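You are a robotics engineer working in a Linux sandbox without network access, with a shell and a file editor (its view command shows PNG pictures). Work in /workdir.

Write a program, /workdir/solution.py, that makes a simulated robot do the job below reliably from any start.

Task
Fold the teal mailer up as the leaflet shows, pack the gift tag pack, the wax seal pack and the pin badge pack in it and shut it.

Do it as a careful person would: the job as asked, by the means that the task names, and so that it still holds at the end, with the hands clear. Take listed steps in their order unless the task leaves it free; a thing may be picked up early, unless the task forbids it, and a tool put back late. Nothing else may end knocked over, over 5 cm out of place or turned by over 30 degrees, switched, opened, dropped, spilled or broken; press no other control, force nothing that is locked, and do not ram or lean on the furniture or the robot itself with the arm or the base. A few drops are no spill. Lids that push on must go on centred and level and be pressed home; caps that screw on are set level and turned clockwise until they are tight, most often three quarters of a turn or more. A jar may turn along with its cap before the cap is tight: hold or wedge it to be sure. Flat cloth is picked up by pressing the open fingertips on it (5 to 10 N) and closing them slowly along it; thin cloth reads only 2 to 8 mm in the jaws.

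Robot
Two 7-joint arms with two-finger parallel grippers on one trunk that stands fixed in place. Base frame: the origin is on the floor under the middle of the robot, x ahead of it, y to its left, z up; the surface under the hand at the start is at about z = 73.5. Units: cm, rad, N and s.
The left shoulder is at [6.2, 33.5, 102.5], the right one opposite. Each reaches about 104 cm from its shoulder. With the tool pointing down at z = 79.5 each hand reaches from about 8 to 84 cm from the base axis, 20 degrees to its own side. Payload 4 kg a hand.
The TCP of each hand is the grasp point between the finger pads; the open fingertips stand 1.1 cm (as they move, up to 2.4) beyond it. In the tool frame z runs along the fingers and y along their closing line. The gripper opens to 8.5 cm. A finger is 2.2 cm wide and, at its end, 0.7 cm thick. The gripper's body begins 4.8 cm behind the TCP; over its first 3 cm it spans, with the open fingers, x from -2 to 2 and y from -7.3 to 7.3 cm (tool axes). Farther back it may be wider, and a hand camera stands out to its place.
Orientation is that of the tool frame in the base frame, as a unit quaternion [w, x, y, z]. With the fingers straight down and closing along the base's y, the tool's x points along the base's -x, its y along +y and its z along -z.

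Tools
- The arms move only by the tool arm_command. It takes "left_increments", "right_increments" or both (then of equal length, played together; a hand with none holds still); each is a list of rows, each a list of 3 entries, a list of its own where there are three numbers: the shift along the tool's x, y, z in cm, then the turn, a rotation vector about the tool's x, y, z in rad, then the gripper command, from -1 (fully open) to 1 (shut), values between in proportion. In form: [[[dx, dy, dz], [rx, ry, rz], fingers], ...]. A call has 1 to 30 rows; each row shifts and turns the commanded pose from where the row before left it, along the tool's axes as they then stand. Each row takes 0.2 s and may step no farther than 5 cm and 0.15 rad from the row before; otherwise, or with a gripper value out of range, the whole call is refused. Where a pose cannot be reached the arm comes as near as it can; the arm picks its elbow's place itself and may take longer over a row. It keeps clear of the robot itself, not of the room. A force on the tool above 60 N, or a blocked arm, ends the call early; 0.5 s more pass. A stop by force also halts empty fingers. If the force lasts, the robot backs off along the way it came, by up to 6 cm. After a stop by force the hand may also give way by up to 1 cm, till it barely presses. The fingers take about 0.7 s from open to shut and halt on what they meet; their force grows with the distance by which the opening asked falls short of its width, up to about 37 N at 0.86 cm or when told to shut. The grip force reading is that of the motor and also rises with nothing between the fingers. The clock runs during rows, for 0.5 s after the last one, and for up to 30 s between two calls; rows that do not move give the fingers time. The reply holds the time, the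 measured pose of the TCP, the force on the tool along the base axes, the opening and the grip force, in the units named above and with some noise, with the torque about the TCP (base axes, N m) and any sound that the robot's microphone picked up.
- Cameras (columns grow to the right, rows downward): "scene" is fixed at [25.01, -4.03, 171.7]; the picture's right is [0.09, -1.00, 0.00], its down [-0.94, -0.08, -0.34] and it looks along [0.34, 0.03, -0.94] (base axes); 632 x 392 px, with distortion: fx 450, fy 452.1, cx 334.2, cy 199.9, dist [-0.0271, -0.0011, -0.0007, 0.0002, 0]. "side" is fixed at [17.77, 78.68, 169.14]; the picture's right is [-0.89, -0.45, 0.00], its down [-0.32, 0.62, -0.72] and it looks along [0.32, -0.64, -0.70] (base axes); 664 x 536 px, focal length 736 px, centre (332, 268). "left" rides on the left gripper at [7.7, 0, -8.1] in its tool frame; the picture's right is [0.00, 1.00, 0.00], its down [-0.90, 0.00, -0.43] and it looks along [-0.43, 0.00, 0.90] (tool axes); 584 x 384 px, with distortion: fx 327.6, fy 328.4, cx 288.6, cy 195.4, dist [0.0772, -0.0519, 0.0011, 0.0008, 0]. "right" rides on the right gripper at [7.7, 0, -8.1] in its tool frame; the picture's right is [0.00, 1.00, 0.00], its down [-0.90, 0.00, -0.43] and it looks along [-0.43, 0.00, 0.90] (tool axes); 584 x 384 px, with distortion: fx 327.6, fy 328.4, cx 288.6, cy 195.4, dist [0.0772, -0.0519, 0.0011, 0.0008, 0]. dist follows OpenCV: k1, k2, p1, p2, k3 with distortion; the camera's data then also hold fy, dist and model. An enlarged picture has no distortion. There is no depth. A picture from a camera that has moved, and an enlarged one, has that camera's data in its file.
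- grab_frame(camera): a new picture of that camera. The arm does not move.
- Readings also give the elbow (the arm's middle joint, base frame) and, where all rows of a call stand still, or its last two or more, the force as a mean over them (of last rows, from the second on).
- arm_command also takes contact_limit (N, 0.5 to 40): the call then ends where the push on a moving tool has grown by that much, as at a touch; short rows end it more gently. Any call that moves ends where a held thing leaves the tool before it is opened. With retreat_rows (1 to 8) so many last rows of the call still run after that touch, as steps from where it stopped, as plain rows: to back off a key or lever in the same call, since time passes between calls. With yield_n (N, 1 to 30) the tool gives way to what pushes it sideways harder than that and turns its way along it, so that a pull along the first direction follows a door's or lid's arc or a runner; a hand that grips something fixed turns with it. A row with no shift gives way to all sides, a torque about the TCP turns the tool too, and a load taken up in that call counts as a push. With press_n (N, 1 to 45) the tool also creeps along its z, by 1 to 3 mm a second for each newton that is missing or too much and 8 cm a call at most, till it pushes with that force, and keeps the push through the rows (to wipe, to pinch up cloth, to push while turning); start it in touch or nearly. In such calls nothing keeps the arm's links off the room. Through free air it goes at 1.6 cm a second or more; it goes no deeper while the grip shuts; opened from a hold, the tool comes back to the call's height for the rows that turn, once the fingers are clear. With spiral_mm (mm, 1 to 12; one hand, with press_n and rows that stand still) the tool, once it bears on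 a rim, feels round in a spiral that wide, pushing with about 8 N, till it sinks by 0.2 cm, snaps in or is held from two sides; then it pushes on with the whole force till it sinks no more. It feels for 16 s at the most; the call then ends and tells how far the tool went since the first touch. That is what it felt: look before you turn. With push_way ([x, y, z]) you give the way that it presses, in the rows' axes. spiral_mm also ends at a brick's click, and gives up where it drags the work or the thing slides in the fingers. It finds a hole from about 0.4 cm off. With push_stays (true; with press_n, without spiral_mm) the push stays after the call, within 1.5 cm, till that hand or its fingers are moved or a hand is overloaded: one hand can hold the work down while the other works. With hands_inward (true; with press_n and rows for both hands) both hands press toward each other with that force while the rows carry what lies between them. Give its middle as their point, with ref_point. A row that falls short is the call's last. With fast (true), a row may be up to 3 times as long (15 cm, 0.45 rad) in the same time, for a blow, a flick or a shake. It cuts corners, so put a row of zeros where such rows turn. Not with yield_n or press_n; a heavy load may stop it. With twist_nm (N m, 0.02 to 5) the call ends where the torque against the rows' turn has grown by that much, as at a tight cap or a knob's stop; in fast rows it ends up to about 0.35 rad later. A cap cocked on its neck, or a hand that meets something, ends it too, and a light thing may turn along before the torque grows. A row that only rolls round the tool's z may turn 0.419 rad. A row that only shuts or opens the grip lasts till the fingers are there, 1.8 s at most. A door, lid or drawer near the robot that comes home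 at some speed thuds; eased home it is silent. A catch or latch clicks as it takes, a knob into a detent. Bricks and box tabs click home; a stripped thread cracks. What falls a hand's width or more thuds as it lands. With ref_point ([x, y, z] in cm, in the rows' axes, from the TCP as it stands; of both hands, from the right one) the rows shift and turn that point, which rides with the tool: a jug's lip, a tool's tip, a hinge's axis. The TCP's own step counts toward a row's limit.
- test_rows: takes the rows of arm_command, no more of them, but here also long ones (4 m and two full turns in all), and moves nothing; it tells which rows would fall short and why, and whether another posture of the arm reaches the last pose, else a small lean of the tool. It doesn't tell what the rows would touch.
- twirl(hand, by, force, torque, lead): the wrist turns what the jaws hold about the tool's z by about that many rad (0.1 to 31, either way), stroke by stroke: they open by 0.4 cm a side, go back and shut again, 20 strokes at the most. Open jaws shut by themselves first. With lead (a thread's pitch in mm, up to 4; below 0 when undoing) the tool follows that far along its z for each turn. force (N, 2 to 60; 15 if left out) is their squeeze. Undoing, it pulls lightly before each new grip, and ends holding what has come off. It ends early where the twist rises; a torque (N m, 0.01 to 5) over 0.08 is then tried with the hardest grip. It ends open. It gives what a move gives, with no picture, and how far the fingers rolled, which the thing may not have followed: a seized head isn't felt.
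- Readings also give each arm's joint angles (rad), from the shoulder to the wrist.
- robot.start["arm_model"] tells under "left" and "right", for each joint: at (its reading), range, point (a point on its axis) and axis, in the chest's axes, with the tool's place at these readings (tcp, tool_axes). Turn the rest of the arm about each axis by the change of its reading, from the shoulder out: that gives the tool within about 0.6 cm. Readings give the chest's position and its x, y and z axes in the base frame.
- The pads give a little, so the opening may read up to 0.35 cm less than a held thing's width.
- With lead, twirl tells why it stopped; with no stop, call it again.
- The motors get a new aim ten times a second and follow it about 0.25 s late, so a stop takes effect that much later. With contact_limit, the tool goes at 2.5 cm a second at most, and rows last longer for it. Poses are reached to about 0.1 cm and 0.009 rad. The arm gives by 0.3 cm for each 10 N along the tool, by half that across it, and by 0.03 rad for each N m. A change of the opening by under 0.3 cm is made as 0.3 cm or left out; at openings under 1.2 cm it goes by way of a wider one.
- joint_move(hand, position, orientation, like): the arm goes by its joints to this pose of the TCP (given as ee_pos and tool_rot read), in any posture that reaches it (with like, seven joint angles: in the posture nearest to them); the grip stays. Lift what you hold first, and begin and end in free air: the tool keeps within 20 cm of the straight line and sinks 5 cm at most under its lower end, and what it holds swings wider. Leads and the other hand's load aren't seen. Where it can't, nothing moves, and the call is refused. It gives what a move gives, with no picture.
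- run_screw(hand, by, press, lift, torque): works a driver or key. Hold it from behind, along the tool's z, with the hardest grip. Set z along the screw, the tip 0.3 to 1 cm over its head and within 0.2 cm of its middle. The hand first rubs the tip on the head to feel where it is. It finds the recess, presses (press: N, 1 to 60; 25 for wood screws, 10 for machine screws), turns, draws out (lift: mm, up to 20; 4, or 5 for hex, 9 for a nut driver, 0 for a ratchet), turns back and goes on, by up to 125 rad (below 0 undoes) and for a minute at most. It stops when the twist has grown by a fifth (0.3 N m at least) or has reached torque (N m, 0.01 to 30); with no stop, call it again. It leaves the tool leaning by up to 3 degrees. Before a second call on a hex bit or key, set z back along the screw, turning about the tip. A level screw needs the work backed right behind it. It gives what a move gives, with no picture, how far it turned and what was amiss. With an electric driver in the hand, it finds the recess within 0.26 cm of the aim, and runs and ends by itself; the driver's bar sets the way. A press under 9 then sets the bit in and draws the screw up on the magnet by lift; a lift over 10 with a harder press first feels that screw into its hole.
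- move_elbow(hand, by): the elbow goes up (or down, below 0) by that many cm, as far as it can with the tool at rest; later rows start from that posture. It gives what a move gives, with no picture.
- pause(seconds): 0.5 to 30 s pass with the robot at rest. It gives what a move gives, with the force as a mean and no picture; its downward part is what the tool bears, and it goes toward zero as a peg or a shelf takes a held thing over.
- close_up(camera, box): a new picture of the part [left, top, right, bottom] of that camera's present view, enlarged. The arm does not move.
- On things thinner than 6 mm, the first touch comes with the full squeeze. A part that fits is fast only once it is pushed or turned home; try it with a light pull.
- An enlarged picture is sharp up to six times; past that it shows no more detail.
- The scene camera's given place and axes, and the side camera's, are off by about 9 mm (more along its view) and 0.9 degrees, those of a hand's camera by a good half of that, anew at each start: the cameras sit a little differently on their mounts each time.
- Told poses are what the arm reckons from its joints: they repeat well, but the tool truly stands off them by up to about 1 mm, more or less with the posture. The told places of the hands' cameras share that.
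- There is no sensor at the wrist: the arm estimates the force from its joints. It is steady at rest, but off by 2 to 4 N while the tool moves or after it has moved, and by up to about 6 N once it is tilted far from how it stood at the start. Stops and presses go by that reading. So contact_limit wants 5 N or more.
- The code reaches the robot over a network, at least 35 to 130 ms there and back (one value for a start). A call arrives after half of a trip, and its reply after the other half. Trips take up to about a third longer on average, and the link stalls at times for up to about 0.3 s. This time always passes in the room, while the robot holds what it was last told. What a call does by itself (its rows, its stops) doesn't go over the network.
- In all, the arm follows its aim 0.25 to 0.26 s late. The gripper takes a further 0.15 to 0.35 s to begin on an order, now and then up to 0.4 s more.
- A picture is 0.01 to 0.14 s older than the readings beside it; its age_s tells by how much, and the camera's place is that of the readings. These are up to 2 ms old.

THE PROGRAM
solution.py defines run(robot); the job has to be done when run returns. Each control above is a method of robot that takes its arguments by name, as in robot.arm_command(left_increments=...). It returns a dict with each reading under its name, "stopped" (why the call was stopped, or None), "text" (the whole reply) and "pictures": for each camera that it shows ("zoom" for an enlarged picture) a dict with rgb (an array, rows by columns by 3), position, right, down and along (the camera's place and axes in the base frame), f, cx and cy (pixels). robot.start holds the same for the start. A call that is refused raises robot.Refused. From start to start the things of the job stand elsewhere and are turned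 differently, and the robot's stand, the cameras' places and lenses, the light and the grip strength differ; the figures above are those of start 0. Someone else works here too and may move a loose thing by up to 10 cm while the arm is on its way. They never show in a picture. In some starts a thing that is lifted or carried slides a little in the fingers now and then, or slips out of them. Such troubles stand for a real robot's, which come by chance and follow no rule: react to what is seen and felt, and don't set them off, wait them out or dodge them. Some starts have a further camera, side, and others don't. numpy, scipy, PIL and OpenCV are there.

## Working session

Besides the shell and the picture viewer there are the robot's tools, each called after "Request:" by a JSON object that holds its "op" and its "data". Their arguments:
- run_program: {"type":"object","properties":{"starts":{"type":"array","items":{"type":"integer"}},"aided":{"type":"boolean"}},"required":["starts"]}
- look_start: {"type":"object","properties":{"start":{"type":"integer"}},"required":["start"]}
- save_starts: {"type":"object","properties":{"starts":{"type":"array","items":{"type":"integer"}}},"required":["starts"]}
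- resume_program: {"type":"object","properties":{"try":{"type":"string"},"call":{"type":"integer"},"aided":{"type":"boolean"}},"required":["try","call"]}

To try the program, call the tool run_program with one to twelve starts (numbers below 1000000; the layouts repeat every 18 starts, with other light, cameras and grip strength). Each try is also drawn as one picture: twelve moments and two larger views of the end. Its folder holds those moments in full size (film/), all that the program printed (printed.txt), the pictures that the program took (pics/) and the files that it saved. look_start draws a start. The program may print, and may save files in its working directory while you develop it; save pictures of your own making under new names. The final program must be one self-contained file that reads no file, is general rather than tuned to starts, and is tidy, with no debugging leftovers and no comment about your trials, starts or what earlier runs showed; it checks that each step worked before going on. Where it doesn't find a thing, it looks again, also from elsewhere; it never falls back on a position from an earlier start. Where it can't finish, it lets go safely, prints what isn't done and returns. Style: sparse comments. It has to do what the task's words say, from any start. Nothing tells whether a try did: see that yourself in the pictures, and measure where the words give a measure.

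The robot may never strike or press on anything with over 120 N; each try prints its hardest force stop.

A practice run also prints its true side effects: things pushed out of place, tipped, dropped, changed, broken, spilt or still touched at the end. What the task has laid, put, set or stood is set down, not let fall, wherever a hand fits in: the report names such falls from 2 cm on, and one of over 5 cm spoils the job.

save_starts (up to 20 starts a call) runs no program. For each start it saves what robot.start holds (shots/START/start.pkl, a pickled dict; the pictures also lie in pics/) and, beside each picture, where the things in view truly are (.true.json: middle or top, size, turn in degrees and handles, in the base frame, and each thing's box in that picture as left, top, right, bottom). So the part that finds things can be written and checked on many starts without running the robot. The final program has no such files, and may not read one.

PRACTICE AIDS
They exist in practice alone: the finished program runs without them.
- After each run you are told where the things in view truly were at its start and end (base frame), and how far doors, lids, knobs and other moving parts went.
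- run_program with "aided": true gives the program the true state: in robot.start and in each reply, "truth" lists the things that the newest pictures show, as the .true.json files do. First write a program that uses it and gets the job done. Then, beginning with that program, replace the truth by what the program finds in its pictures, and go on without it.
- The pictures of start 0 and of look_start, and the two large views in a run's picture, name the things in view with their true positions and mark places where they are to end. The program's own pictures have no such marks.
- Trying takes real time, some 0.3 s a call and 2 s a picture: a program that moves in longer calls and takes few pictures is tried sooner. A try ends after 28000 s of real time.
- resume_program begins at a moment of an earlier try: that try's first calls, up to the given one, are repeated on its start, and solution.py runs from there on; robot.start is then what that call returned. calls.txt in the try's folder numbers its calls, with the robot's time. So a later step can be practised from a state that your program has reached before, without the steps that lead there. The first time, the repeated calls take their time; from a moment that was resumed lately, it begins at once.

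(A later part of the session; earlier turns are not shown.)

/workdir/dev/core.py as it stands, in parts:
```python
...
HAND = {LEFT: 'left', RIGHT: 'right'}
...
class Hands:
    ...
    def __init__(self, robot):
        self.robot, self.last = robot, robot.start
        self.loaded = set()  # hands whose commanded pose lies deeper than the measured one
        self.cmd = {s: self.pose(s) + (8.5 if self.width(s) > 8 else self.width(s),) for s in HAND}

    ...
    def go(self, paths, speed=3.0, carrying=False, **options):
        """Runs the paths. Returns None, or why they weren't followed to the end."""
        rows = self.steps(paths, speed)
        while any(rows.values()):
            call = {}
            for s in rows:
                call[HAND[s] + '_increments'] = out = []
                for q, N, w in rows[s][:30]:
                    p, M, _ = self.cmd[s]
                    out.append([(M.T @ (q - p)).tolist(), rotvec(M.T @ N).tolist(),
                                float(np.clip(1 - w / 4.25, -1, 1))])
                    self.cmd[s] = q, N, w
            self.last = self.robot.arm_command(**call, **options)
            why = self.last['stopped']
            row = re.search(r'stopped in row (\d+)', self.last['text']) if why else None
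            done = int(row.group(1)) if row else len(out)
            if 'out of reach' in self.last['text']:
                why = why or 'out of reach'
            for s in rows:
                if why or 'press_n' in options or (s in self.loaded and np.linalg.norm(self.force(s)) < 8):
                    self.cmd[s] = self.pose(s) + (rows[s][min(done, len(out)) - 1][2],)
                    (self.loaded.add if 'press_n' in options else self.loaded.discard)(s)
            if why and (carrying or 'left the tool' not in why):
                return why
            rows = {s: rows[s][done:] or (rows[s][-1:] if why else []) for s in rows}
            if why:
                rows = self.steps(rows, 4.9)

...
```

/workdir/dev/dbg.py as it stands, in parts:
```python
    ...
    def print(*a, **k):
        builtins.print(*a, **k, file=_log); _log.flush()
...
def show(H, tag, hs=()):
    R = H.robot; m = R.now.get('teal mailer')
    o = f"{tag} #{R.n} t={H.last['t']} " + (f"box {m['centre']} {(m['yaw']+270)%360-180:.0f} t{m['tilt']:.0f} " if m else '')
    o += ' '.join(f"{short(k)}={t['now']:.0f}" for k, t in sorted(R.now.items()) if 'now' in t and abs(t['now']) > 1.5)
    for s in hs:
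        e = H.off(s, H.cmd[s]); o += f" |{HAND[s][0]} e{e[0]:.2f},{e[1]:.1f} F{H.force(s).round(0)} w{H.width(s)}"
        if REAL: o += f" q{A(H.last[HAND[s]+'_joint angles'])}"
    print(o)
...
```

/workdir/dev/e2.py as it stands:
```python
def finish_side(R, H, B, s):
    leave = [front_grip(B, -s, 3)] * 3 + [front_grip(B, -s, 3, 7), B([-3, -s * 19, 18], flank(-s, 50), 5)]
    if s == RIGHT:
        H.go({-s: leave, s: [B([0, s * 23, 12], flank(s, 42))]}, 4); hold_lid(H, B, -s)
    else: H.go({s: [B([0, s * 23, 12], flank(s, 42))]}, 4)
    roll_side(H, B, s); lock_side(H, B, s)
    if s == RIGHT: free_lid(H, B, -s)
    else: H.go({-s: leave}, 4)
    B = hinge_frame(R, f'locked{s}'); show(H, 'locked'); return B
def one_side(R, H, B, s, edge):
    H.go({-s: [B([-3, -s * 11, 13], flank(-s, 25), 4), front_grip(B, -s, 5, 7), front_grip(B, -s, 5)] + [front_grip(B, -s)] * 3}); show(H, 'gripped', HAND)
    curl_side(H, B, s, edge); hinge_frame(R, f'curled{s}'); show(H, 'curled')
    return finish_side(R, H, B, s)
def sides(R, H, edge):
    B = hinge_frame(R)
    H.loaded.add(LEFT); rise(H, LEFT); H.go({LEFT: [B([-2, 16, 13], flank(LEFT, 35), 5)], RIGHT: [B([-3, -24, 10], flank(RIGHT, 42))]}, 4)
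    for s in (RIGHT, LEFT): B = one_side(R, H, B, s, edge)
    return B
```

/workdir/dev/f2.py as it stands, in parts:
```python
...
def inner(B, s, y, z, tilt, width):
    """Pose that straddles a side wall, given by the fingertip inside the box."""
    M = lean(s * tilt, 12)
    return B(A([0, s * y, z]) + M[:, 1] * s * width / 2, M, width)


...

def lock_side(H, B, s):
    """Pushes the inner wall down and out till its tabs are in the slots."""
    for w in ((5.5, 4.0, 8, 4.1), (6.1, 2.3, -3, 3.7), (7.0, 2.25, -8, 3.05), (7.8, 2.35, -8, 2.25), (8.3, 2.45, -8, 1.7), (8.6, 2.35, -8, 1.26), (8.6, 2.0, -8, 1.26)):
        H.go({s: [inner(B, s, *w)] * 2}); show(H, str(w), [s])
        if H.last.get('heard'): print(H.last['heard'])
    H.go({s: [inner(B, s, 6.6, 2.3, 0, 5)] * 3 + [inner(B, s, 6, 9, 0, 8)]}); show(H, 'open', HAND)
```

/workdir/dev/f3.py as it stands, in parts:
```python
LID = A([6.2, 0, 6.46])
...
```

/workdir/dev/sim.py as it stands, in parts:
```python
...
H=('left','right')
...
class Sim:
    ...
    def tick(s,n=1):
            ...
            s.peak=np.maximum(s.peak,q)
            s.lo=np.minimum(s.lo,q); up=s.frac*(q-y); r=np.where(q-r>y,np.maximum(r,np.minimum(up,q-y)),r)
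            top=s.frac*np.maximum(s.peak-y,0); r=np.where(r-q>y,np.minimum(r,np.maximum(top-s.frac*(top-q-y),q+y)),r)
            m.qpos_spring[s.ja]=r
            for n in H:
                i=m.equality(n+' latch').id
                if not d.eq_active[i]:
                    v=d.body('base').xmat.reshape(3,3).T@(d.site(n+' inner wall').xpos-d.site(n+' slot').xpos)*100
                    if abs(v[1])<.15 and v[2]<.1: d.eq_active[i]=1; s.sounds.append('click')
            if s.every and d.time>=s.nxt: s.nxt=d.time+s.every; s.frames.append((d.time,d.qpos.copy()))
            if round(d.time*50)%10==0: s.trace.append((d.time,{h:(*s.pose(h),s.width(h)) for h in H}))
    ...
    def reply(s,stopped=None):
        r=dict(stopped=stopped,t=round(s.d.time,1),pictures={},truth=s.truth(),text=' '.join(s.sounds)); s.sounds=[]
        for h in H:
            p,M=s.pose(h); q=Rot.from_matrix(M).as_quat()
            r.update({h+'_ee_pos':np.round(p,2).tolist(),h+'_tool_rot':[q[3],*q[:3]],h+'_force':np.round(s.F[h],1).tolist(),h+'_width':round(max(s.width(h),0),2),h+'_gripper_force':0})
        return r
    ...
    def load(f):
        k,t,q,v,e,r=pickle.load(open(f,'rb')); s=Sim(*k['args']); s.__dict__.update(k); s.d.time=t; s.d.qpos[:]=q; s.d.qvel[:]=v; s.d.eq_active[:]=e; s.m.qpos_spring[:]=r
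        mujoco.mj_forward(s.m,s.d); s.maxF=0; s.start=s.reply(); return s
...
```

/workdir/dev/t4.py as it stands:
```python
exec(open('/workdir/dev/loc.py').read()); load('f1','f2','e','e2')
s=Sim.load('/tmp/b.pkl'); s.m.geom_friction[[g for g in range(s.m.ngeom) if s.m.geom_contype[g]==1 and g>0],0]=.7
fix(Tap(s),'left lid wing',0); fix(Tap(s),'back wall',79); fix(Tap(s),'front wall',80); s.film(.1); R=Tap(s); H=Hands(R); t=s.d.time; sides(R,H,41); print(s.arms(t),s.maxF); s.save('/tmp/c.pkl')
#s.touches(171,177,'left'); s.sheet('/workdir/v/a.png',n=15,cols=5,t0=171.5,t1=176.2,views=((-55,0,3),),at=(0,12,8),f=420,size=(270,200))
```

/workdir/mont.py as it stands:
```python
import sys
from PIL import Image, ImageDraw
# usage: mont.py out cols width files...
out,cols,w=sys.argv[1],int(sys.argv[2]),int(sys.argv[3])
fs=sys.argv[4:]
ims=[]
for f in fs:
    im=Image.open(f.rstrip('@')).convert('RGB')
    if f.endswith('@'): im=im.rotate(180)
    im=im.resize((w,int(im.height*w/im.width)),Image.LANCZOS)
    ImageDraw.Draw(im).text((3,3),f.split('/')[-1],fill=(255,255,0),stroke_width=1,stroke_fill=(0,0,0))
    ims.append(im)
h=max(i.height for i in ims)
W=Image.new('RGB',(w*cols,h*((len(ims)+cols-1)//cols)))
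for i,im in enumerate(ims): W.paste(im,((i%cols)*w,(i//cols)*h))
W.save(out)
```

```bash
cd /workdir; python3 - <<'E'
s=open('dev/f2.py').read()
a=s.index("def lock_side")
s=s[:a]+'''def lock_side(H, B, s):
    """Pushes the inner wall out and down till its two tabs have clicked into the slots."""
    before = H.clicks
    for w in ((5.5, 4.0, 8, 4.1), (6.1, 2.3, -3, 3.7), (7.0, 2.25, -8, 3.05), (7.8, 2.3, -8, 2.25), (8.3, 2.35, -8, 1.7)):
        H.go({s: [inner(B, s, *w)] * 2}); show(H, str(w), [s])
    for z in (2.4, 1.3, 2.6, 1.2, 2.6, 1.1):
        if H.clicks < before + 2:
            H.go({s: [inner(B, s, 8.6, z, -8, 1.26)] * 2}, 0.6); show(H, f'z{z} {H.clicks}', [s])
    H.go({s: [inner(B, s, 6.6, 2.0, 0, 5)] * 3 + [inner(B, s, 6, 9, 0, 8)]}); show(H, 'open', HAND)
    return H.clicks >= before + 2
'''
open('dev/f2.py','w').write(s)
s=open('dev/core.py').read()
s=s.replace("        self.loaded = set()","        self.clicks = 0\n        self.loaded = set()").replace("            why = self.last['stopped']\n","            self.clicks += str(self.last.get('heard')).count('click')\n            why = self.last['stopped']\n")
open('dev/core.py','w').write(s)
s=open('dev/sim.py').read()
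s=s.replace("s.sounds.append('click')","s.sounds.append('click, click')").replace("text=' '.join(s.sounds));","text=' '.join(s.sounds),heard=' '.join(s.sounds));")
open('dev/sim.py','w').write(s)
E
timeout 280 python3 -u dev/t4.py 2>&1 | ./C 'lfe|rfe|lbe|rbe' 160 | grep -v -E '^\((8,|6.4|5.2|5.1|5.8)|^(gripped|below|curled)';  cat dev/core.py dev/dbg.py dev/f1.py dev/f2.py dev/f3.py dev/e.py dev/e2.py dev/e3.py > solution.py
```

```text
lid held #14 t=127.5 box [47.1, -4.6] 4 bw=81 fw=83 riw=21 row=39 rwt=31 |l e0.05,0.0 F[ 0 0 -0] w0.29
upright #15 t=128.9 box [47.1, -4.6] 4 bw=90 fw=83 lid=-9 riw=21 row=38 rwt=30 |l e0.65,0.5 F[ 1 -3 28] w0.29
up #17 t=133.4 box [47.1, -4.6] 4 bw=90 fw=83 lid=-9 riw=38 row=60 rwt=50 |l e0.53,0.4 F[ 1 -2 22] w0.29 |r e0.09,0.2 F[-0 -1 1] w8.4
(5.5, 4.0, 8, 4.1) #22 t=139.1 box [47.1, -4.6] 4 bw=90 fw=83 lid=-8 riw=64 row=86 rwt=71 |r e0.11,0.0 F[-0 -1 2] w4.11
(6.1, 2.3, -3, 3.7) #23 t=140.3 box [47.2, -4.6] 4 bw=90 fw=83 lid=-8 riw=74 row=88 rwt=78 |r e0.07,0.1 F[-0 2 0] w3.7
(7.0, 2.25, -8, 3.05) #24 t=141.3 box [47.1, -4.6] 4 t1 bw=90 fw=83 lid=-8 riw=85 row=88 rwt=78 |r e0.01,0.2 F[-0 1 -1] w3.06
(7.8, 2.3, -8, 2.25) #25 t=142.3 box [47.1, -4.6] 4 t1 bw=90 fw=83 lid=-8 riw=94 row=89 rwt=78 |r e0.03,0.1 F[ 0 3 -1] w2.26
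(8.3, 2.35, -8, 1.7) #26 t=143.3 box [47.1, -4.6] 4 t1 bw=90 fw=83 lid=-8 riw=100 row=89 rwt=78 |r e0.03,0.1 F[-0 2 -1] w1.71
z2.4 0 #27 t=144.2 box [47.2, -4.6] 5 t1 bw=90 fw=83 lid=-8 riw=103 row=90 rwt=78 |r e0.09,0.7 F[ 1 6 -2] w1.32
 click, click
z1.3 2 #28 t=145.4 box [47.2, -4.6] 5 bw=90 fw=84 lid=-8 riw=90 row=90 rwt=91 |r e0.61,1.0 F[ 3 3 20] w1.35
open #29 t=147.4 box [47.1, -4.6] 4 t1 bw=90 fw=83 lid=-8 riw=89 row=89 rwt=90 |l e0.43,0.3 F[ 1 -1 17] w0.29 |r e0.03,0.0 F[0 0 0] w8.0
locked #33 t=150.0 box [47.4, -4.7] 4 bw=90 fw=83 lid=-3 riw=89 row=89 rwt=90
up #44 t=170.2 box [47.4, -4.8] 4 bw=82 fw=90 liw=37 low=62 lwt=50 riw=90 row=89 rwt=90 |l e0.11,0.2 F[-0 1 1] w8.4 |r e0.04,0.1 F[-0 -1 -0] w0.28
(5.5, 4.0, 8, 4.1) #49 t=175.9 box [47.4, -4.7] 4 bw=82 fw=90 liw=59 low=88 lwt=73 riw=90 row=89 rwt=89 |l e0.14,0.0 F[-0 1 2] w4.11
(6.1, 2.3, -3, 3.7) #50 t=177.1 box [47.4, -4.7] 4 bw=82 fw=90 liw=76 low=89 lwt=76 riw=90 row=89 rwt=89 |l e0.14,0.1 F[0 0 2] w3.71
(7.0, 2.25, -8, 3.05) #51 t=178.1 box [47.4, -4.7] 4 bw=82 fw=90 liw=84 low=90 lwt=77 riw=90 row=89 rwt=90 |l e0.07,0.2 F[-0 0 -0] w3.06
(7.8, 2.3, -8, 2.25) #52 t=179.1 box [47.4, -4.7] 4 bw=82 fw=90 liw=91 low=90 lwt=80 riw=90 row=89 rwt=90 |l e0.09,0.1 F[0 0 0] w2.26
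(8.3, 2.35, -8, 1.7) #53 t=180.0 box [47.4, -4.7] 4 bw=82 fw=90 liw=96 low=90 lwt=82 riw=90 row=89 rwt=90 |l e0.09,0.1 F[0 0 1] w1.71
 click, click
z2.4 4 #54 t=181.0 box [47.4, -4.7] 4 bw=82 fw=90 liw=99 low=90 lwt=81 riw=90 row=89 rwt=90 |l e0.14,1.0 F[1 0 2] w1.35
open #55 t=183.0 box [47.4, -4.7] 4 bw=82 fw=90 liw=96 low=89 lwt=84 riw=90 row=89 rwt=90 |l e0.02,0.0 F[ 0 -0 0] w8.0 |r e0.03,0.1 F[-0 -0 -0] w0.28
locked #59 t=185.6 box [47.4, -4.7] 4 bw=82 fw=90 liw=95 low=89 lwt=84 riw=90 row=89 rwt=90
l: short 0.0@112.8 q6min -0.20 q7max 2.70 q4max 2.33; r: short 0.0@133.0 q6min 0.15 q7max 2.72 q4max 2.14; arm gap 16.5@178.2 35.01556444232542
```

Request:
{"op": "resume_program", "data": {"try": "019_start9", "call": 83, "aided": true}}

```text
start 9: the program ran to its end; ended at 363 s after 134 calls; force stops 0; side effects: none; picture: runs/021_start9/film.png
truly, at the start (base frame, cm): teal mailer middle [49.4, -8.1, 73.6], turned -95.0 degrees; gift tag pack middle [73.8, 13.2, 74.3], turned 45.0 degrees; teal mailer inside top [49.8, -8.1, 73.8], turned -95.0 degrees; wax seal pack middle [62.0, -32.3, 74.3], turned 172.0 degrees; pin badge pack middle [77.8, -27.4, 74.3], turned 72.0 degrees; folded white t-shirt middle [57.1, -50.9, 78.7], turned -90.0 degrees; teal mailer right inner wall middle [47.6, -27.4, 73.6], turned to 0.0 degrees (shut 90.0, open 0.0); teal mailer right wall top middle [47.9, -24.0, 73.6], turned to 0.0 degrees (shut 90.0, open 0.0); folded white t-shirt middle [57.7, -51.5, 76.6], turned -89.0 degrees; folded white t-shirt middle [58.0, -51.1, 74.5], turned -91.0 degrees; teal mailer right outer wall middle [48.2, -20.5, 73.6], turned to -0.0 degrees (shut 90.0, open 0.0); teal mailer right back ear middle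 [57.2, -20.5, 73.6], turned to 0.0 degrees (shut 90.0, open 0.0); teal mailer left wall top middle [50.9, 7.8, 73.6], turned to 0.0 degrees (shut 90.0, open 0.0); teal mailer left front ear middle [41.6, 4.3, 73.6], turned to -0.0 degrees (shut 90.0, open 0.0); teal mailer left inner wall middle [51.2, 11.2, 73.6], turned to 0.0 degrees (shut 90.0, open 0.0); teal mailer left outer wall middle [50.5, 4.4, 73.6], turned to -0.0 degrees (shut 90.0, open 0.0)
truly, at the end (base frame, cm): teal mailer middle [50.0, -6.4, 73.7], turned -67.0 degrees; gift tag pack middle [50.7, -5.6, 74.6], turned 20.0 degrees; teal mailer inside top [50.4, -6.3, 73.8], turned -67.0 degrees; wax seal pack middle [50.9, -5.7, 77.8], turned -161.0 degrees; pin badge pack middle [50.8, -5.6, 76.2], turned -159.0 degrees; teal mailer lid middle [50.0, -6.4, 80.0], turned to 88.7 degrees (shut 90.0, open 0.0); teal mailer left lid wing middle [46.0, 3.1, 81.0], turned to -25.5 degrees (shut 90.0, open 0.0); teal mailer left wall top middle [46.5, 1.9, 79.9], turned to 94.9 degrees (shut 90.0, open 0.0); teal mailer tuck flap middle [44.8, -8.6, 77.2], turned to 90.9 degrees (shut 90.0, open 0.0); teal mailer front wall middle [44.5, -8.7, 76.8], turned to 89.2 degrees (shut 90.0, open 0.0); teal mailer right wall top middle [53.5, -14.7, 80.0], turned to 79.9 degrees (shut 90.0, open 0.0); teal mailer left front ear middle [43.5, 0.6, 76.7], turned to 89.5 degrees (shut 90.0, open 0.0); teal mailer right lid wing middle [52.9, -13.6, 77.7], turned to 101.6 degrees (shut 90.0, open 0.0); teal mailer left inner wall middle [46.7, 1.6, 76.8], turned to 85.4 degrees (shut 90.0, open 0.0); teal mailer left outer wall middle [46.4, 2.2, 76.8], turned to 89.5 degrees (shut 90.0, open 0.0); teal mailer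 back wall middle [55.4, -4.2, 76.8], turned to 91.1 degrees (shut 90.0, open 0.0)
truly, parts that move: teal mailer right inner wall turns from 90 (shut) to 0 (open) degrees: 0 at the start, 0 to 105.2 on the way, 99.3 at the end; teal mailer right wall top turns from 90 (shut) to 0 (open) degrees: 0 at the start, 0 to 91.9 on the way, 79.9 at the end; teal mailer right outer wall turns from 90 (shut) to 0 (open) degrees: -0 at the start, -0 to 90.4 on the way, 89.7 at the end; teal mailer right back ear turns from 90 (shut) to 0 (open) degrees: 0 at the start, 0 to 91.2 on the way, 89.5 at the end; teal mailer left wall top turns from 90 (shut) to 0 (open) degrees: 0 at the start, -0.4 to 99.6 on the way, 94.9 at the end; teal mailer left front ear turns from 90 (shut) to 0 (open) degrees: -0 at the start, -0 to 90.2 on the way, 89.5 at the end; teal mailer left inner wall turns from 90 (shut) to 0 (open) degrees: 0 at the start, 0 to 110.2 on the way, 85.4 at the end; teal mailer left outer wall turns from 90 (shut) to 0 (open) degrees: -0 at the start, -0 to 90.4 on the way, 89.5 at the end
```

```bash
cd /workdir
./S 021 9 400 | ./C 'lfe|rfe|lbe|rbe' 170 | grep -v -E '^\((8,|6.4|5.2|5.1)'
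```

```text
lid held #4 t=153.8 box [51.2, -5.2] -1 bw=81 riw=8 row=44 rwt=36 |l e0.05,0.3 F[-2 1 -0] w0.29
upright #5 t=155.1 box [51.2, -5.2] -1 bw=86 lid=-4 riw=8 row=44 rwt=36 |l e0.74,0.5 F[ 2 -1 11] w0.32
up #7 t=159.9 box [51.2, -5.2] -1 bw=87 lid=-4 riw=11 row=74 rwt=50 |l e0.72,0.6 F[ 2 -1 10] w0.32 |r e0.11,0.1 F[-0 0 0] w8.44
(5.5, 4.0, 8, 4.1) #12 t=166.1 box [51.2, -5.2] -1 bw=87 fw=84 lid=-4 riw=42 row=90 rwt=90 |r e0.13,0.1 F[0 2 1] w4.16
(6.1, 2.3, -3, 3.7) #13 t=167.2 box [51.2, -5.2] -1 bw=87 fw=84 lid=-4 riw=62 row=90 rwt=92 |r e0.07,0.2 F[-1 1 0] w3.76
(7.0, 2.25, -8, 3.05) #14 t=168.2 box [51.2, -5.3] -1 bw=87 fw=85 lid=-4 riw=71 row=89 rwt=92 |r e0.10,0.1 F[-0 2 -1] w3.11
(7.8, 2.3, -8, 2.25) #15 t=169.7 box [51.2, -5.5] 0 bw=86 fw=84 lid=-4 riw=80 row=89 rwt=86 |r e0.21,0.7 F[0 4 0] w2.52
(8.3, 2.35, -8, 1.7) #16 t=171.5 box [51.2, -5.6] 0 bw=86 fw=83 lid=-4 riw=104 row=90 rwt=70 |r e0.21,0.7 F[0 3 3] w1.8
z2.4 0 #17 t=172.5 box [51.1, -5.6] 0 bw=86 fw=83 lid=-4 riw=105 row=90 rwt=75 |r e0.13,0.4 F[0 3 1] w1.37
z1.3 2 #18 t=173.7 box [51.1, -5.6] 0 bw=86 fw=84 lid=-4 riw=101 row=90 rwt=80 |r e0.39,0.5 F[1 2 7] w1.4
open #19 t=175.6 box [51.0, -5.5] -1 fw=88 lid=-4 riw=100 row=90 rwt=80 |l e0.69,0.5 F[-1 -1 11] w0.29 |r e0.10,0.3 F[-1 -0 -0] w8.05
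locked #23 t=179.0 box [51.0, -5.4] -1 bw=87 fw=88 riw=100 row=90 rwt=80
gripped #24 t=184.4 box [51.1, -5.4] -1 bw=88 fw=90 riw=100 row=90 rwt=80 |l e0.07,0.2 F[-1 -1 1] w5.0 |r e0.16,0.3 F[ 1 1 -1] w0.29
below #26 t=189.6 box [45.6, -5.5] 11 bw=88 fw=90 riw=100 row=90 rwt=80 |l e0.31,0.5 F[-5 4 7] w0.0 |r e0.11,0.3 F[ 0 0 -0] w0.29
curled #27 t=192.9 box [51.2, -5.7] -2 fw=90 liw=8 low=90 lwt=85 riw=100 row=90 rwt=80 |l e0.17,0.2 F[-1 1 2] w0.0 |r e0.23,0.8 F[ 0 -2 0] w0.32
curled #31 t=194.1 box [51.1, -5.4] -1 fw=90 liw=2 low=56 lwt=46 riw=100 row=90 rwt=80
up #34 t=200.1 box [51.1, -5.5] -1 fw=90 liw=4 low=75 lwt=57 riw=100 row=90 rwt=80 |l e0.20,0.3 F[-0 -0 -1] w8.44 |r e0.12,0.2 F[-0 0 -1] w0.29
(5.5, 4.0, 8, 4.1) #39 t=206.4 box [51.1, -5.4] -1 fw=90 liw=27 low=90 lwt=100 riw=100 row=90 rwt=80 |l e0.13,0.6 F[-0 0 2] w4.12
(6.1, 2.3, -3, 3.7) #40 t=207.6 box [51.1, -5.4] -1 fw=90 liw=49 low=90 lwt=99 riw=100 row=90 rwt=80 |l e0.07,0.6 F[2 0 0] w3.76
(7.0, 2.25, -8, 3.05) #41 t=208.6 box [51.1, -5.3] -1 fw=90 liw=58 low=90 lwt=99 riw=100 row=90 rwt=80 |l e0.11,0.6 F[-1 -1 -1] w3.11
(7.8, 2.3, -8, 2.25) #42 t=210.0 box [51.1, -5.2] -1 fw=90 liw=74 low=90 lwt=88 riw=100 row=90 rwt=80 |l e0.24,0.9 F[-3 -2 -0] w2.68
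(8.3, 2.35, -8, 1.7) #43 t=211.0 box [51.1, -5.3] -1 fw=90 liw=92 low=90 lwt=76 riw=100 row=90 rwt=80 |l e0.33,1.7 F[-0 -4 2] w2.12
z2.4 2 #44 t=212.9 box [51.1, -5.4] -1 fw=90 liw=110 low=90 lwt=69 riw=100 row=90 rwt=80 |l e0.20,0.5 F[-2 -2 2] w1.44
z1.3 4 #45 t=214.1 box [51.1, -5.4] -1 fw=90 liw=100 low=90 lwt=80 riw=100 row=90 rwt=80 |l e0.27,0.4 F[-0 0 3] w1.4
open #46 t=216.1 box [51.1, -5.4] -1 fw=90 liw=99 low=90 lwt=80 riw=100 row=90 rwt=80 |l e0.08,0.3 F[-0 0 -2] w8.05 |r e0.09,0.1 F[-0 1 -2] w0.29
locked #50 t=220.6 box [51.1, -5.4] -1 bw=89 fw=90 liw=99 low=90 lwt=80
raked #57 t=233.9 box [51.1, -5.4] -1 bw=89 liw=99 low=90 lwt=80 rwt=80 |l e0.13,0.4 F[-1 -0 -1] w6.08
gift tag pack #62 t=241.4 box [51.1, -5.4] -1 bw=89 liw=99 low=90 lwt=80 rwt=80 |l e0.19,0.3 F[-1 1 -1] w5.17
grip 9.6
stopped in row 5 (left hand): the force on the tool changed by as much as was asked; the commanded pose now lies on the row's line, as far along as the tool got
set #66 t=249.9 box [51.1, -5.4] -1 bw=89 fw=90 liw=99 low=90 lwt=80 riw=100 row=90 |l e0.00,0.0 F[-0 1 1] w5.17
{'name': 'gift tag pack', 'centre': [51.5, -5.4, 74.6], 'size': [8.8, 5.2, 1.6], 'yaw': -1.0, 'tilt': 0, 'foot_top_z': [73.8, 75.4]}
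raked #75 t=265.4 box [51.1, -5.4] -1 liw=99 low=90 lwt=80 rwt=80 |r e0.22,0.1 F[ 0 0 -1] w6.05
pin badge pack #80 t=273.1 box [51.1, -5.4] -1 liw=99 low=90 lwt=80 row=90 rwt=80 |r e0.08,0.3 F[-0 0 -1] w4.36
grip 11.6
stopped in row 5 (right hand): the force on the tool changed by as much as was asked; the commanded pose now lies on the row's line, as far along as the tool got
set #84 t=281.7 box [51.1, -5.4] -1 bw=89 fw=90 liw=99 low=90 lwt=80 riw=100 row=90 rwt=80 |r e0.00,0.0 F[-0 1 0] w4.32
{'name': 'pin badge pack', 'centre': [51.5, -5.4, 76.2], 'size': [7.8, 4.4, 1.6], 'yaw': 179.0, 'tilt': 0, 'foot_top_z': [75.4, 77.0]}
wax seal pack #91 t=293.3 box [51.1, -5.4] -1 lwt=80 riw=100 row=90 rwt=80 |r e0.04,0.4 F[-1 1 -0] w4.75
grip 9.5
None
set #95 t=299.4 box [51.1, -5.4] -1 bw=89 fw=90 liw=99 low=90 lwt=80 riw=100 row=90 rwt=80 |r e0.27,0.1 F[-2 -0 5] w4.75
{'name': 'wax seal pack', 'centre': [51.3, -5.4, 77.8], 'size': [7.0, 4.8, 1.6], 'yaw': 179.0, 'tilt': 0, 'foot_top_z': [77.0, 78.6]}
lid held #102 t=314.2 box [51.6, -5.2, 74.1] -1 t3 bw=89 fw=90 liw=99 low=90 lwt=80 lid=-4 |l e0.06,0.3 F[-2 -2 0] w0.29
upright #103 t=315.5 box [51.6, -5.3] -1 bw=90 fw=90 liw=99 low=90 lwt=80 |l e0.49,0.8 F[1 0 5] w0.29
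tuck #105 t=319.6 box [51.2, -5.3] -4 bw=91 liw=99 llw=2 low=90 lwt=80 rwt=80 tf=102 |l e0.58,1.7 F[-5 -2 4] w0.36 |r e0.27,0.2 F[2 1 4] w0.0
tuck rest #109 t=321.2 box [51.5, -5.4] -1 bw=91 fw=90 liw=99 low=90 lwt=80 tf=50
wing #111 t=327.2 box [51.5, -5.3] -1 bw=90 lwt=80 riw=100 rlw=169 row=90 rwt=80 tf=50 |l e0.47,0.7 F[-1 0 6] w0.32 |r e0.13,0.3 F[-0 0 -3] w0.95
wing #114 t=335.6 box [50.2, -6.7] 11 bw=90 llw=23 lwt=80 riw=99 rlw=172 row=90 rwt=80 tf=50 |l e0.16,0.5 F[-0 4 2] w0.95 |r e0.26,0.7 F[-2 -3 -2] w1.37
wings #118 t=339.0 box [49.5, -6.5] 22 liw=99 llw=9 low=90 lwt=80 riw=99 rlw=102 row=90 rwt=80 |l e0.13,0.6 F[-2 -0 1] w6.44 |r e0.11,0.3 F[ 0 0 -2] w6.41
backstop #119 t=342.6 box [49.2, -6.7] 23 bw=91 liw=99 llw=11 low=90 lwt=80 lid=4 rlw=102 row=90 rwt=80 |l e0.14,0.1 F[-0 -0 1] w0.0 |r e0.11,0.4 F[-0 1 -2] w6.41
(92, 52) #121 t=346.9 box [49.1, -6.8] 24 bw=91 liw=99 llw=10 low=90 lwt=80 lid=3 rlw=102 tf=50 |r e0.06,0.4 F[-1 -0 -0] w8.44
(82, 70) #122 t=348.6 box [49.1, -6.8] 24 bw=91 liw=99 llw=9 low=90 lwt=80 lid=9 rlw=102 tf=62 |r e0.08,0.4 F[0 0 2] w8.15
(69, 86) #123 t=349.7 box [49.1, -6.8] 24 bw=91 liw=99 llw=9 low=90 lwt=80 lid=21 rlw=102 tf=93 |r e0.21,0.4 F[-1 -2 5] w7.16
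(56, 100) #124 t=350.9 box [49.7, -6.4] 22 bw=91 fw=90 liw=99 llw=7 low=90 lwt=80 lid=24 rlw=102 tf=111 |r e0.15,0.4 F[-0 -1 2] w5.36
(44, 111) #125 t=352.1 box [50.1, -6.2] 22 bw=91 fw=90 liw=93 llw=3 low=90 lwt=86 lid=40 rlw=102 tf=115 |r e0.13,0.3 F[ 0 -2 4] w4.36
(33, 116) #126 t=353.3 box [50.4, -6.1] 22 bw=91 fw=90 liw=87 low=90 lwt=93 lid=54 rlw=102 tf=115 |r e0.24,0.2 F[-2 -1 4] w3.96
(23, 113) #127 t=354.8 box [50.4, -6.1] 22 bw=91 fw=90 liw=85 llw=-7 low=90 lwt=95 lid=63 rlw=102 tf=114 |r e0.16,0.2 F[-2 -1 4] w4.32
down #128 t=356.5 box [50.0, -6.4] 23 bw=91 fw=90 liw=85 llw=-22 low=90 lwt=95 lid=83 rlw=102 tf=96 |r e0.20,0.2 F[-1 0 3] w4.61
pressed #129 t=358.2 box [50.0, -6.4] 23 bw=91 fw=89 liw=85 llw=-25 low=90 lwt=95 lid=89 rlw=102 tf=91 |r e0.00,0.0 F[2 0 7] w4.64
free #130 t=360.2 box [50.0, -6.4] 23 bw=91 fw=89 liw=85 llw=-26 low=90 lwt=95 lid=89 rlw=102 tf=91 |r e0.00,0.0 F[-1 1 -1] w4.55
end #134 t=362.3 box [50.0, -6.4] 23 bw=91 fw=89 liw=85 llw=-26 low=90 lwt=95 lid=89 rlw=102 rwt=80 tf=91
```

```bash
cd /workdir; ls runs/021_start9/film; python3 mont.py v/a.png 3 480 runs/021_start9/tuck_left.png runs/021_start9/tuck_right.png runs/021_start9/wings_left.png runs/021_start9/wings_right.png runs/021_start9/shut_right.png runs/021_start9/film/11*.png; grep -E '^#|left_ee_pos|left_force|left_width|stopped' runs/021_start9/calls_full.txt | awk '/^#111 /,/^#116 /' | tr '\n' ' '
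```

```text
00_145s.png
01_155s.png
02_179s.png
03_194s.png
04_216s.png
05_234s.png
06_255s.png
07_287s.png
08_305s.png
09_321s.png
10_358s.png
11_363s.png
#111 arm_command t: 327.2 left_ee_pos: [57.5, 2.47, 88.21] left_force: [-1.2, 0.1, 5.7] left_width: 0.32 #112 arm_command t: 330.1 left_ee_pos: [57.61, 11.92, 93.89] left_force: [0.2, 1.0, -0.4] left_width: 4.0 #113 arm_command t: 333.0 left_ee_pos: [60.62, 8.47, 86.59] left_force: [-1.0, -2.5, 1.7] left_width: 1.24 #114 arm_command t: 335.6 left_ee_pos: [57.35, 1.95, 86.74] left_force: [-0.1, 3.5, 2.2] left_width: 0.95 #115 arm_command t: 339.0 left_ee_pos: [56.65, 13.72, 86.41] left_force: [-2.3, -0.4, 0.8] left_width: 6.44 #116 grab_frame taken 
```

View /workdir/v/a.png

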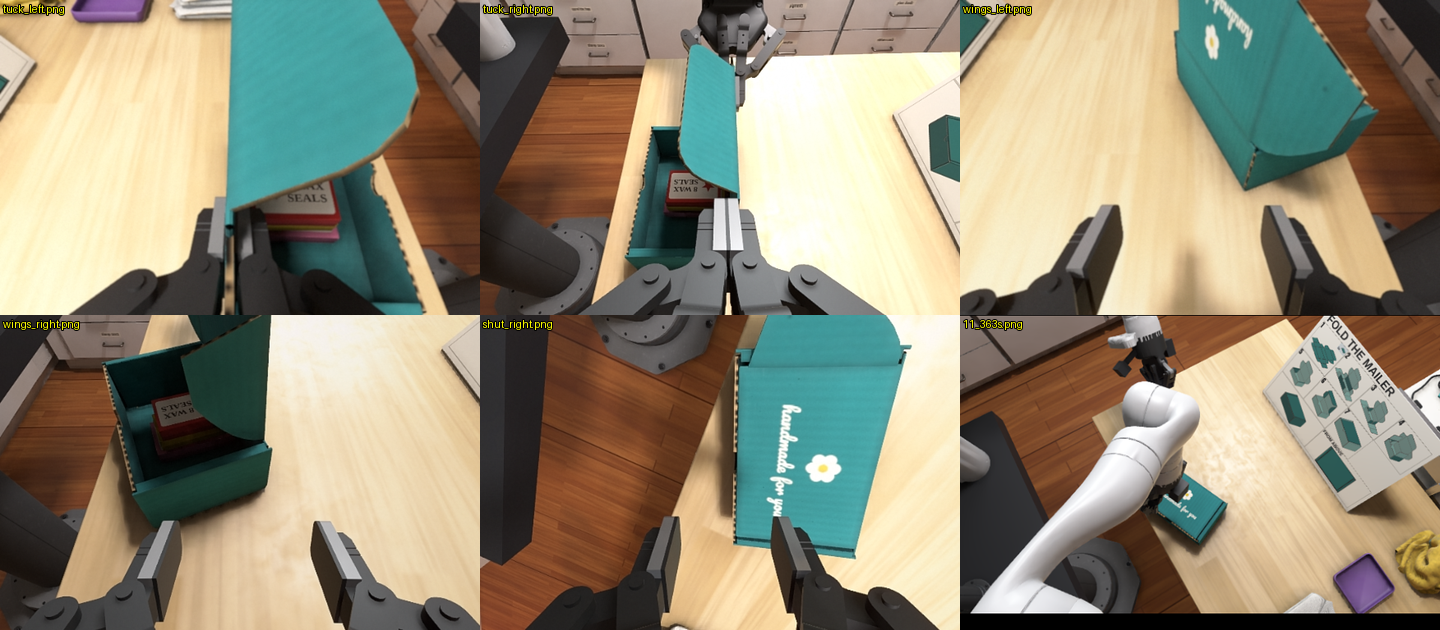

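```bash
cd /workdir
python3 - <<'E'
import pickle,numpy as np
np.set_printoptions(precision=2,suppress=True)
for i in range(18):
    s=pickle.load(open(f'shots/{i}/start.pkl','rb')); P=s['pictures']; o=f'{i} '
    for c in('scene','left','side'):
        if c in P:
            p=P[c]; o+=f"|{c[:2]} {p['rgb'].shape[1]}x{p['rgb'].shape[0]} f{p['f']:.0f} {str(p.get('model'))[:7]} k{(p.get('dist') or [0])[0]:.2f} "
            if c!='left': o+=f"{np.round(p['position']).astype(int)} {np.array(p['along'])} "
    print(o)
print(P['left'].keys()); print(s['chest position'])
E
cat dev/rect.py
```

```text
import pickle,numpy as np,cv2,sys
A=np.array
def proj(c,P):
    d=P-A(c['position']); x=d@A(c['right']); y=d@A(c['down']); z=d@A(c['along']); x=x/z; y=y/z
    if c.get('dist') is not None:
        k1,k2,p1,p2,k3=c['dist']; r=x*x+y*y; g=1+k1*r+k2*r*r+k3*r**3
        x,y=x*g+2*p1*x*y+p2*(r+2*x*x),y*g+p1*(r+2*y*y)+2*p2*x*y
    return x*c['f']+c['cx'],y*c.get('fy',c['f'])+c['cy']
def rect(c,x0=20,x1=105,y0=-60,y1=45,s=3.1,z=73.5):
    X,Y=np.meshgrid(np.arange(x1,x0,-1/s),np.arange(y1,y0,-1/s),indexing='ij')
    u,v=proj(c,np.stack([X,Y,X*0+z],-1)); im=cv2.remap(c['rgb'],u.astype('f4'),v.astype('f4'),cv2.INTER_LINEAR)
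    for x in range(30,x1,10): cv2.line(im,(0,int((x1-x)*s)),(8,int((x1-x)*s)),(255,255,0)); cv2.putText(im,str(x),(9,int((x1-x)*s)+3),0,.3,(255,255,0))
    for y in range(-50,y1,10): cv2.line(im,(int((y1-y)*s),0),(int((y1-y)*s),8 if y else 25),(255,255,0))
    return im
if __name__=='__main__':
    ims=[]
    for i in range(18):
        s=pickle.load(open(f'shots/{i}/start.pkl','rb')); c=s['pictures']['scene']
        if i==0: print({k:v for k,v in c.items() if k!='rgb'})
        im=rect(c); cv2.putText(im,str(i),(40,30),0,.7,(255,0,0),2); ims.append(im)
    cv2.imwrite('v/m0.png',np.vstack([np.hstack(ims[i:i+6]) for i in (0,6,12)])[...,::-1])Traceback (most recent call last):
  File "<stdin>", line 7, in <module>
ValueError: The truth value of an array with more than one element is ambiguous. Use a.any() or a.all()
```

```bash
cd /workdir; ls; wc -l dev/*.py; nproc; free -g
```

```text
C
L
S
dev
mont.py
pics
runs
shots
solution.py
start0
v
   39 dev/arm.py
  150 dev/core.py
   38 dev/dbg.py
   38 dev/e.py
   18 dev/e2.py
   45 dev/e3.py
   37 dev/e_p1.py
  110 dev/f1.py
  100 dev/f1_shut.py
   87 dev/f2.py
   49 dev/f2_old.py
   56 dev/f3.py
   97 dev/lib0.py
    6 dev/loc.py
   21 dev/rect.py
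  270 dev/sim.py
   13 dev/t1.py
   19 dev/t2.py
    3 dev/t3.py
    4 dev/t4.py
    4 dev/t5.py
    4 dev/t6.py
    3 dev/t7.py
 1211 total
2
               total        used        free      shared  buff/cache   available
Mem:               3           0           3           0           0           3
Swap:              0           0           0
```

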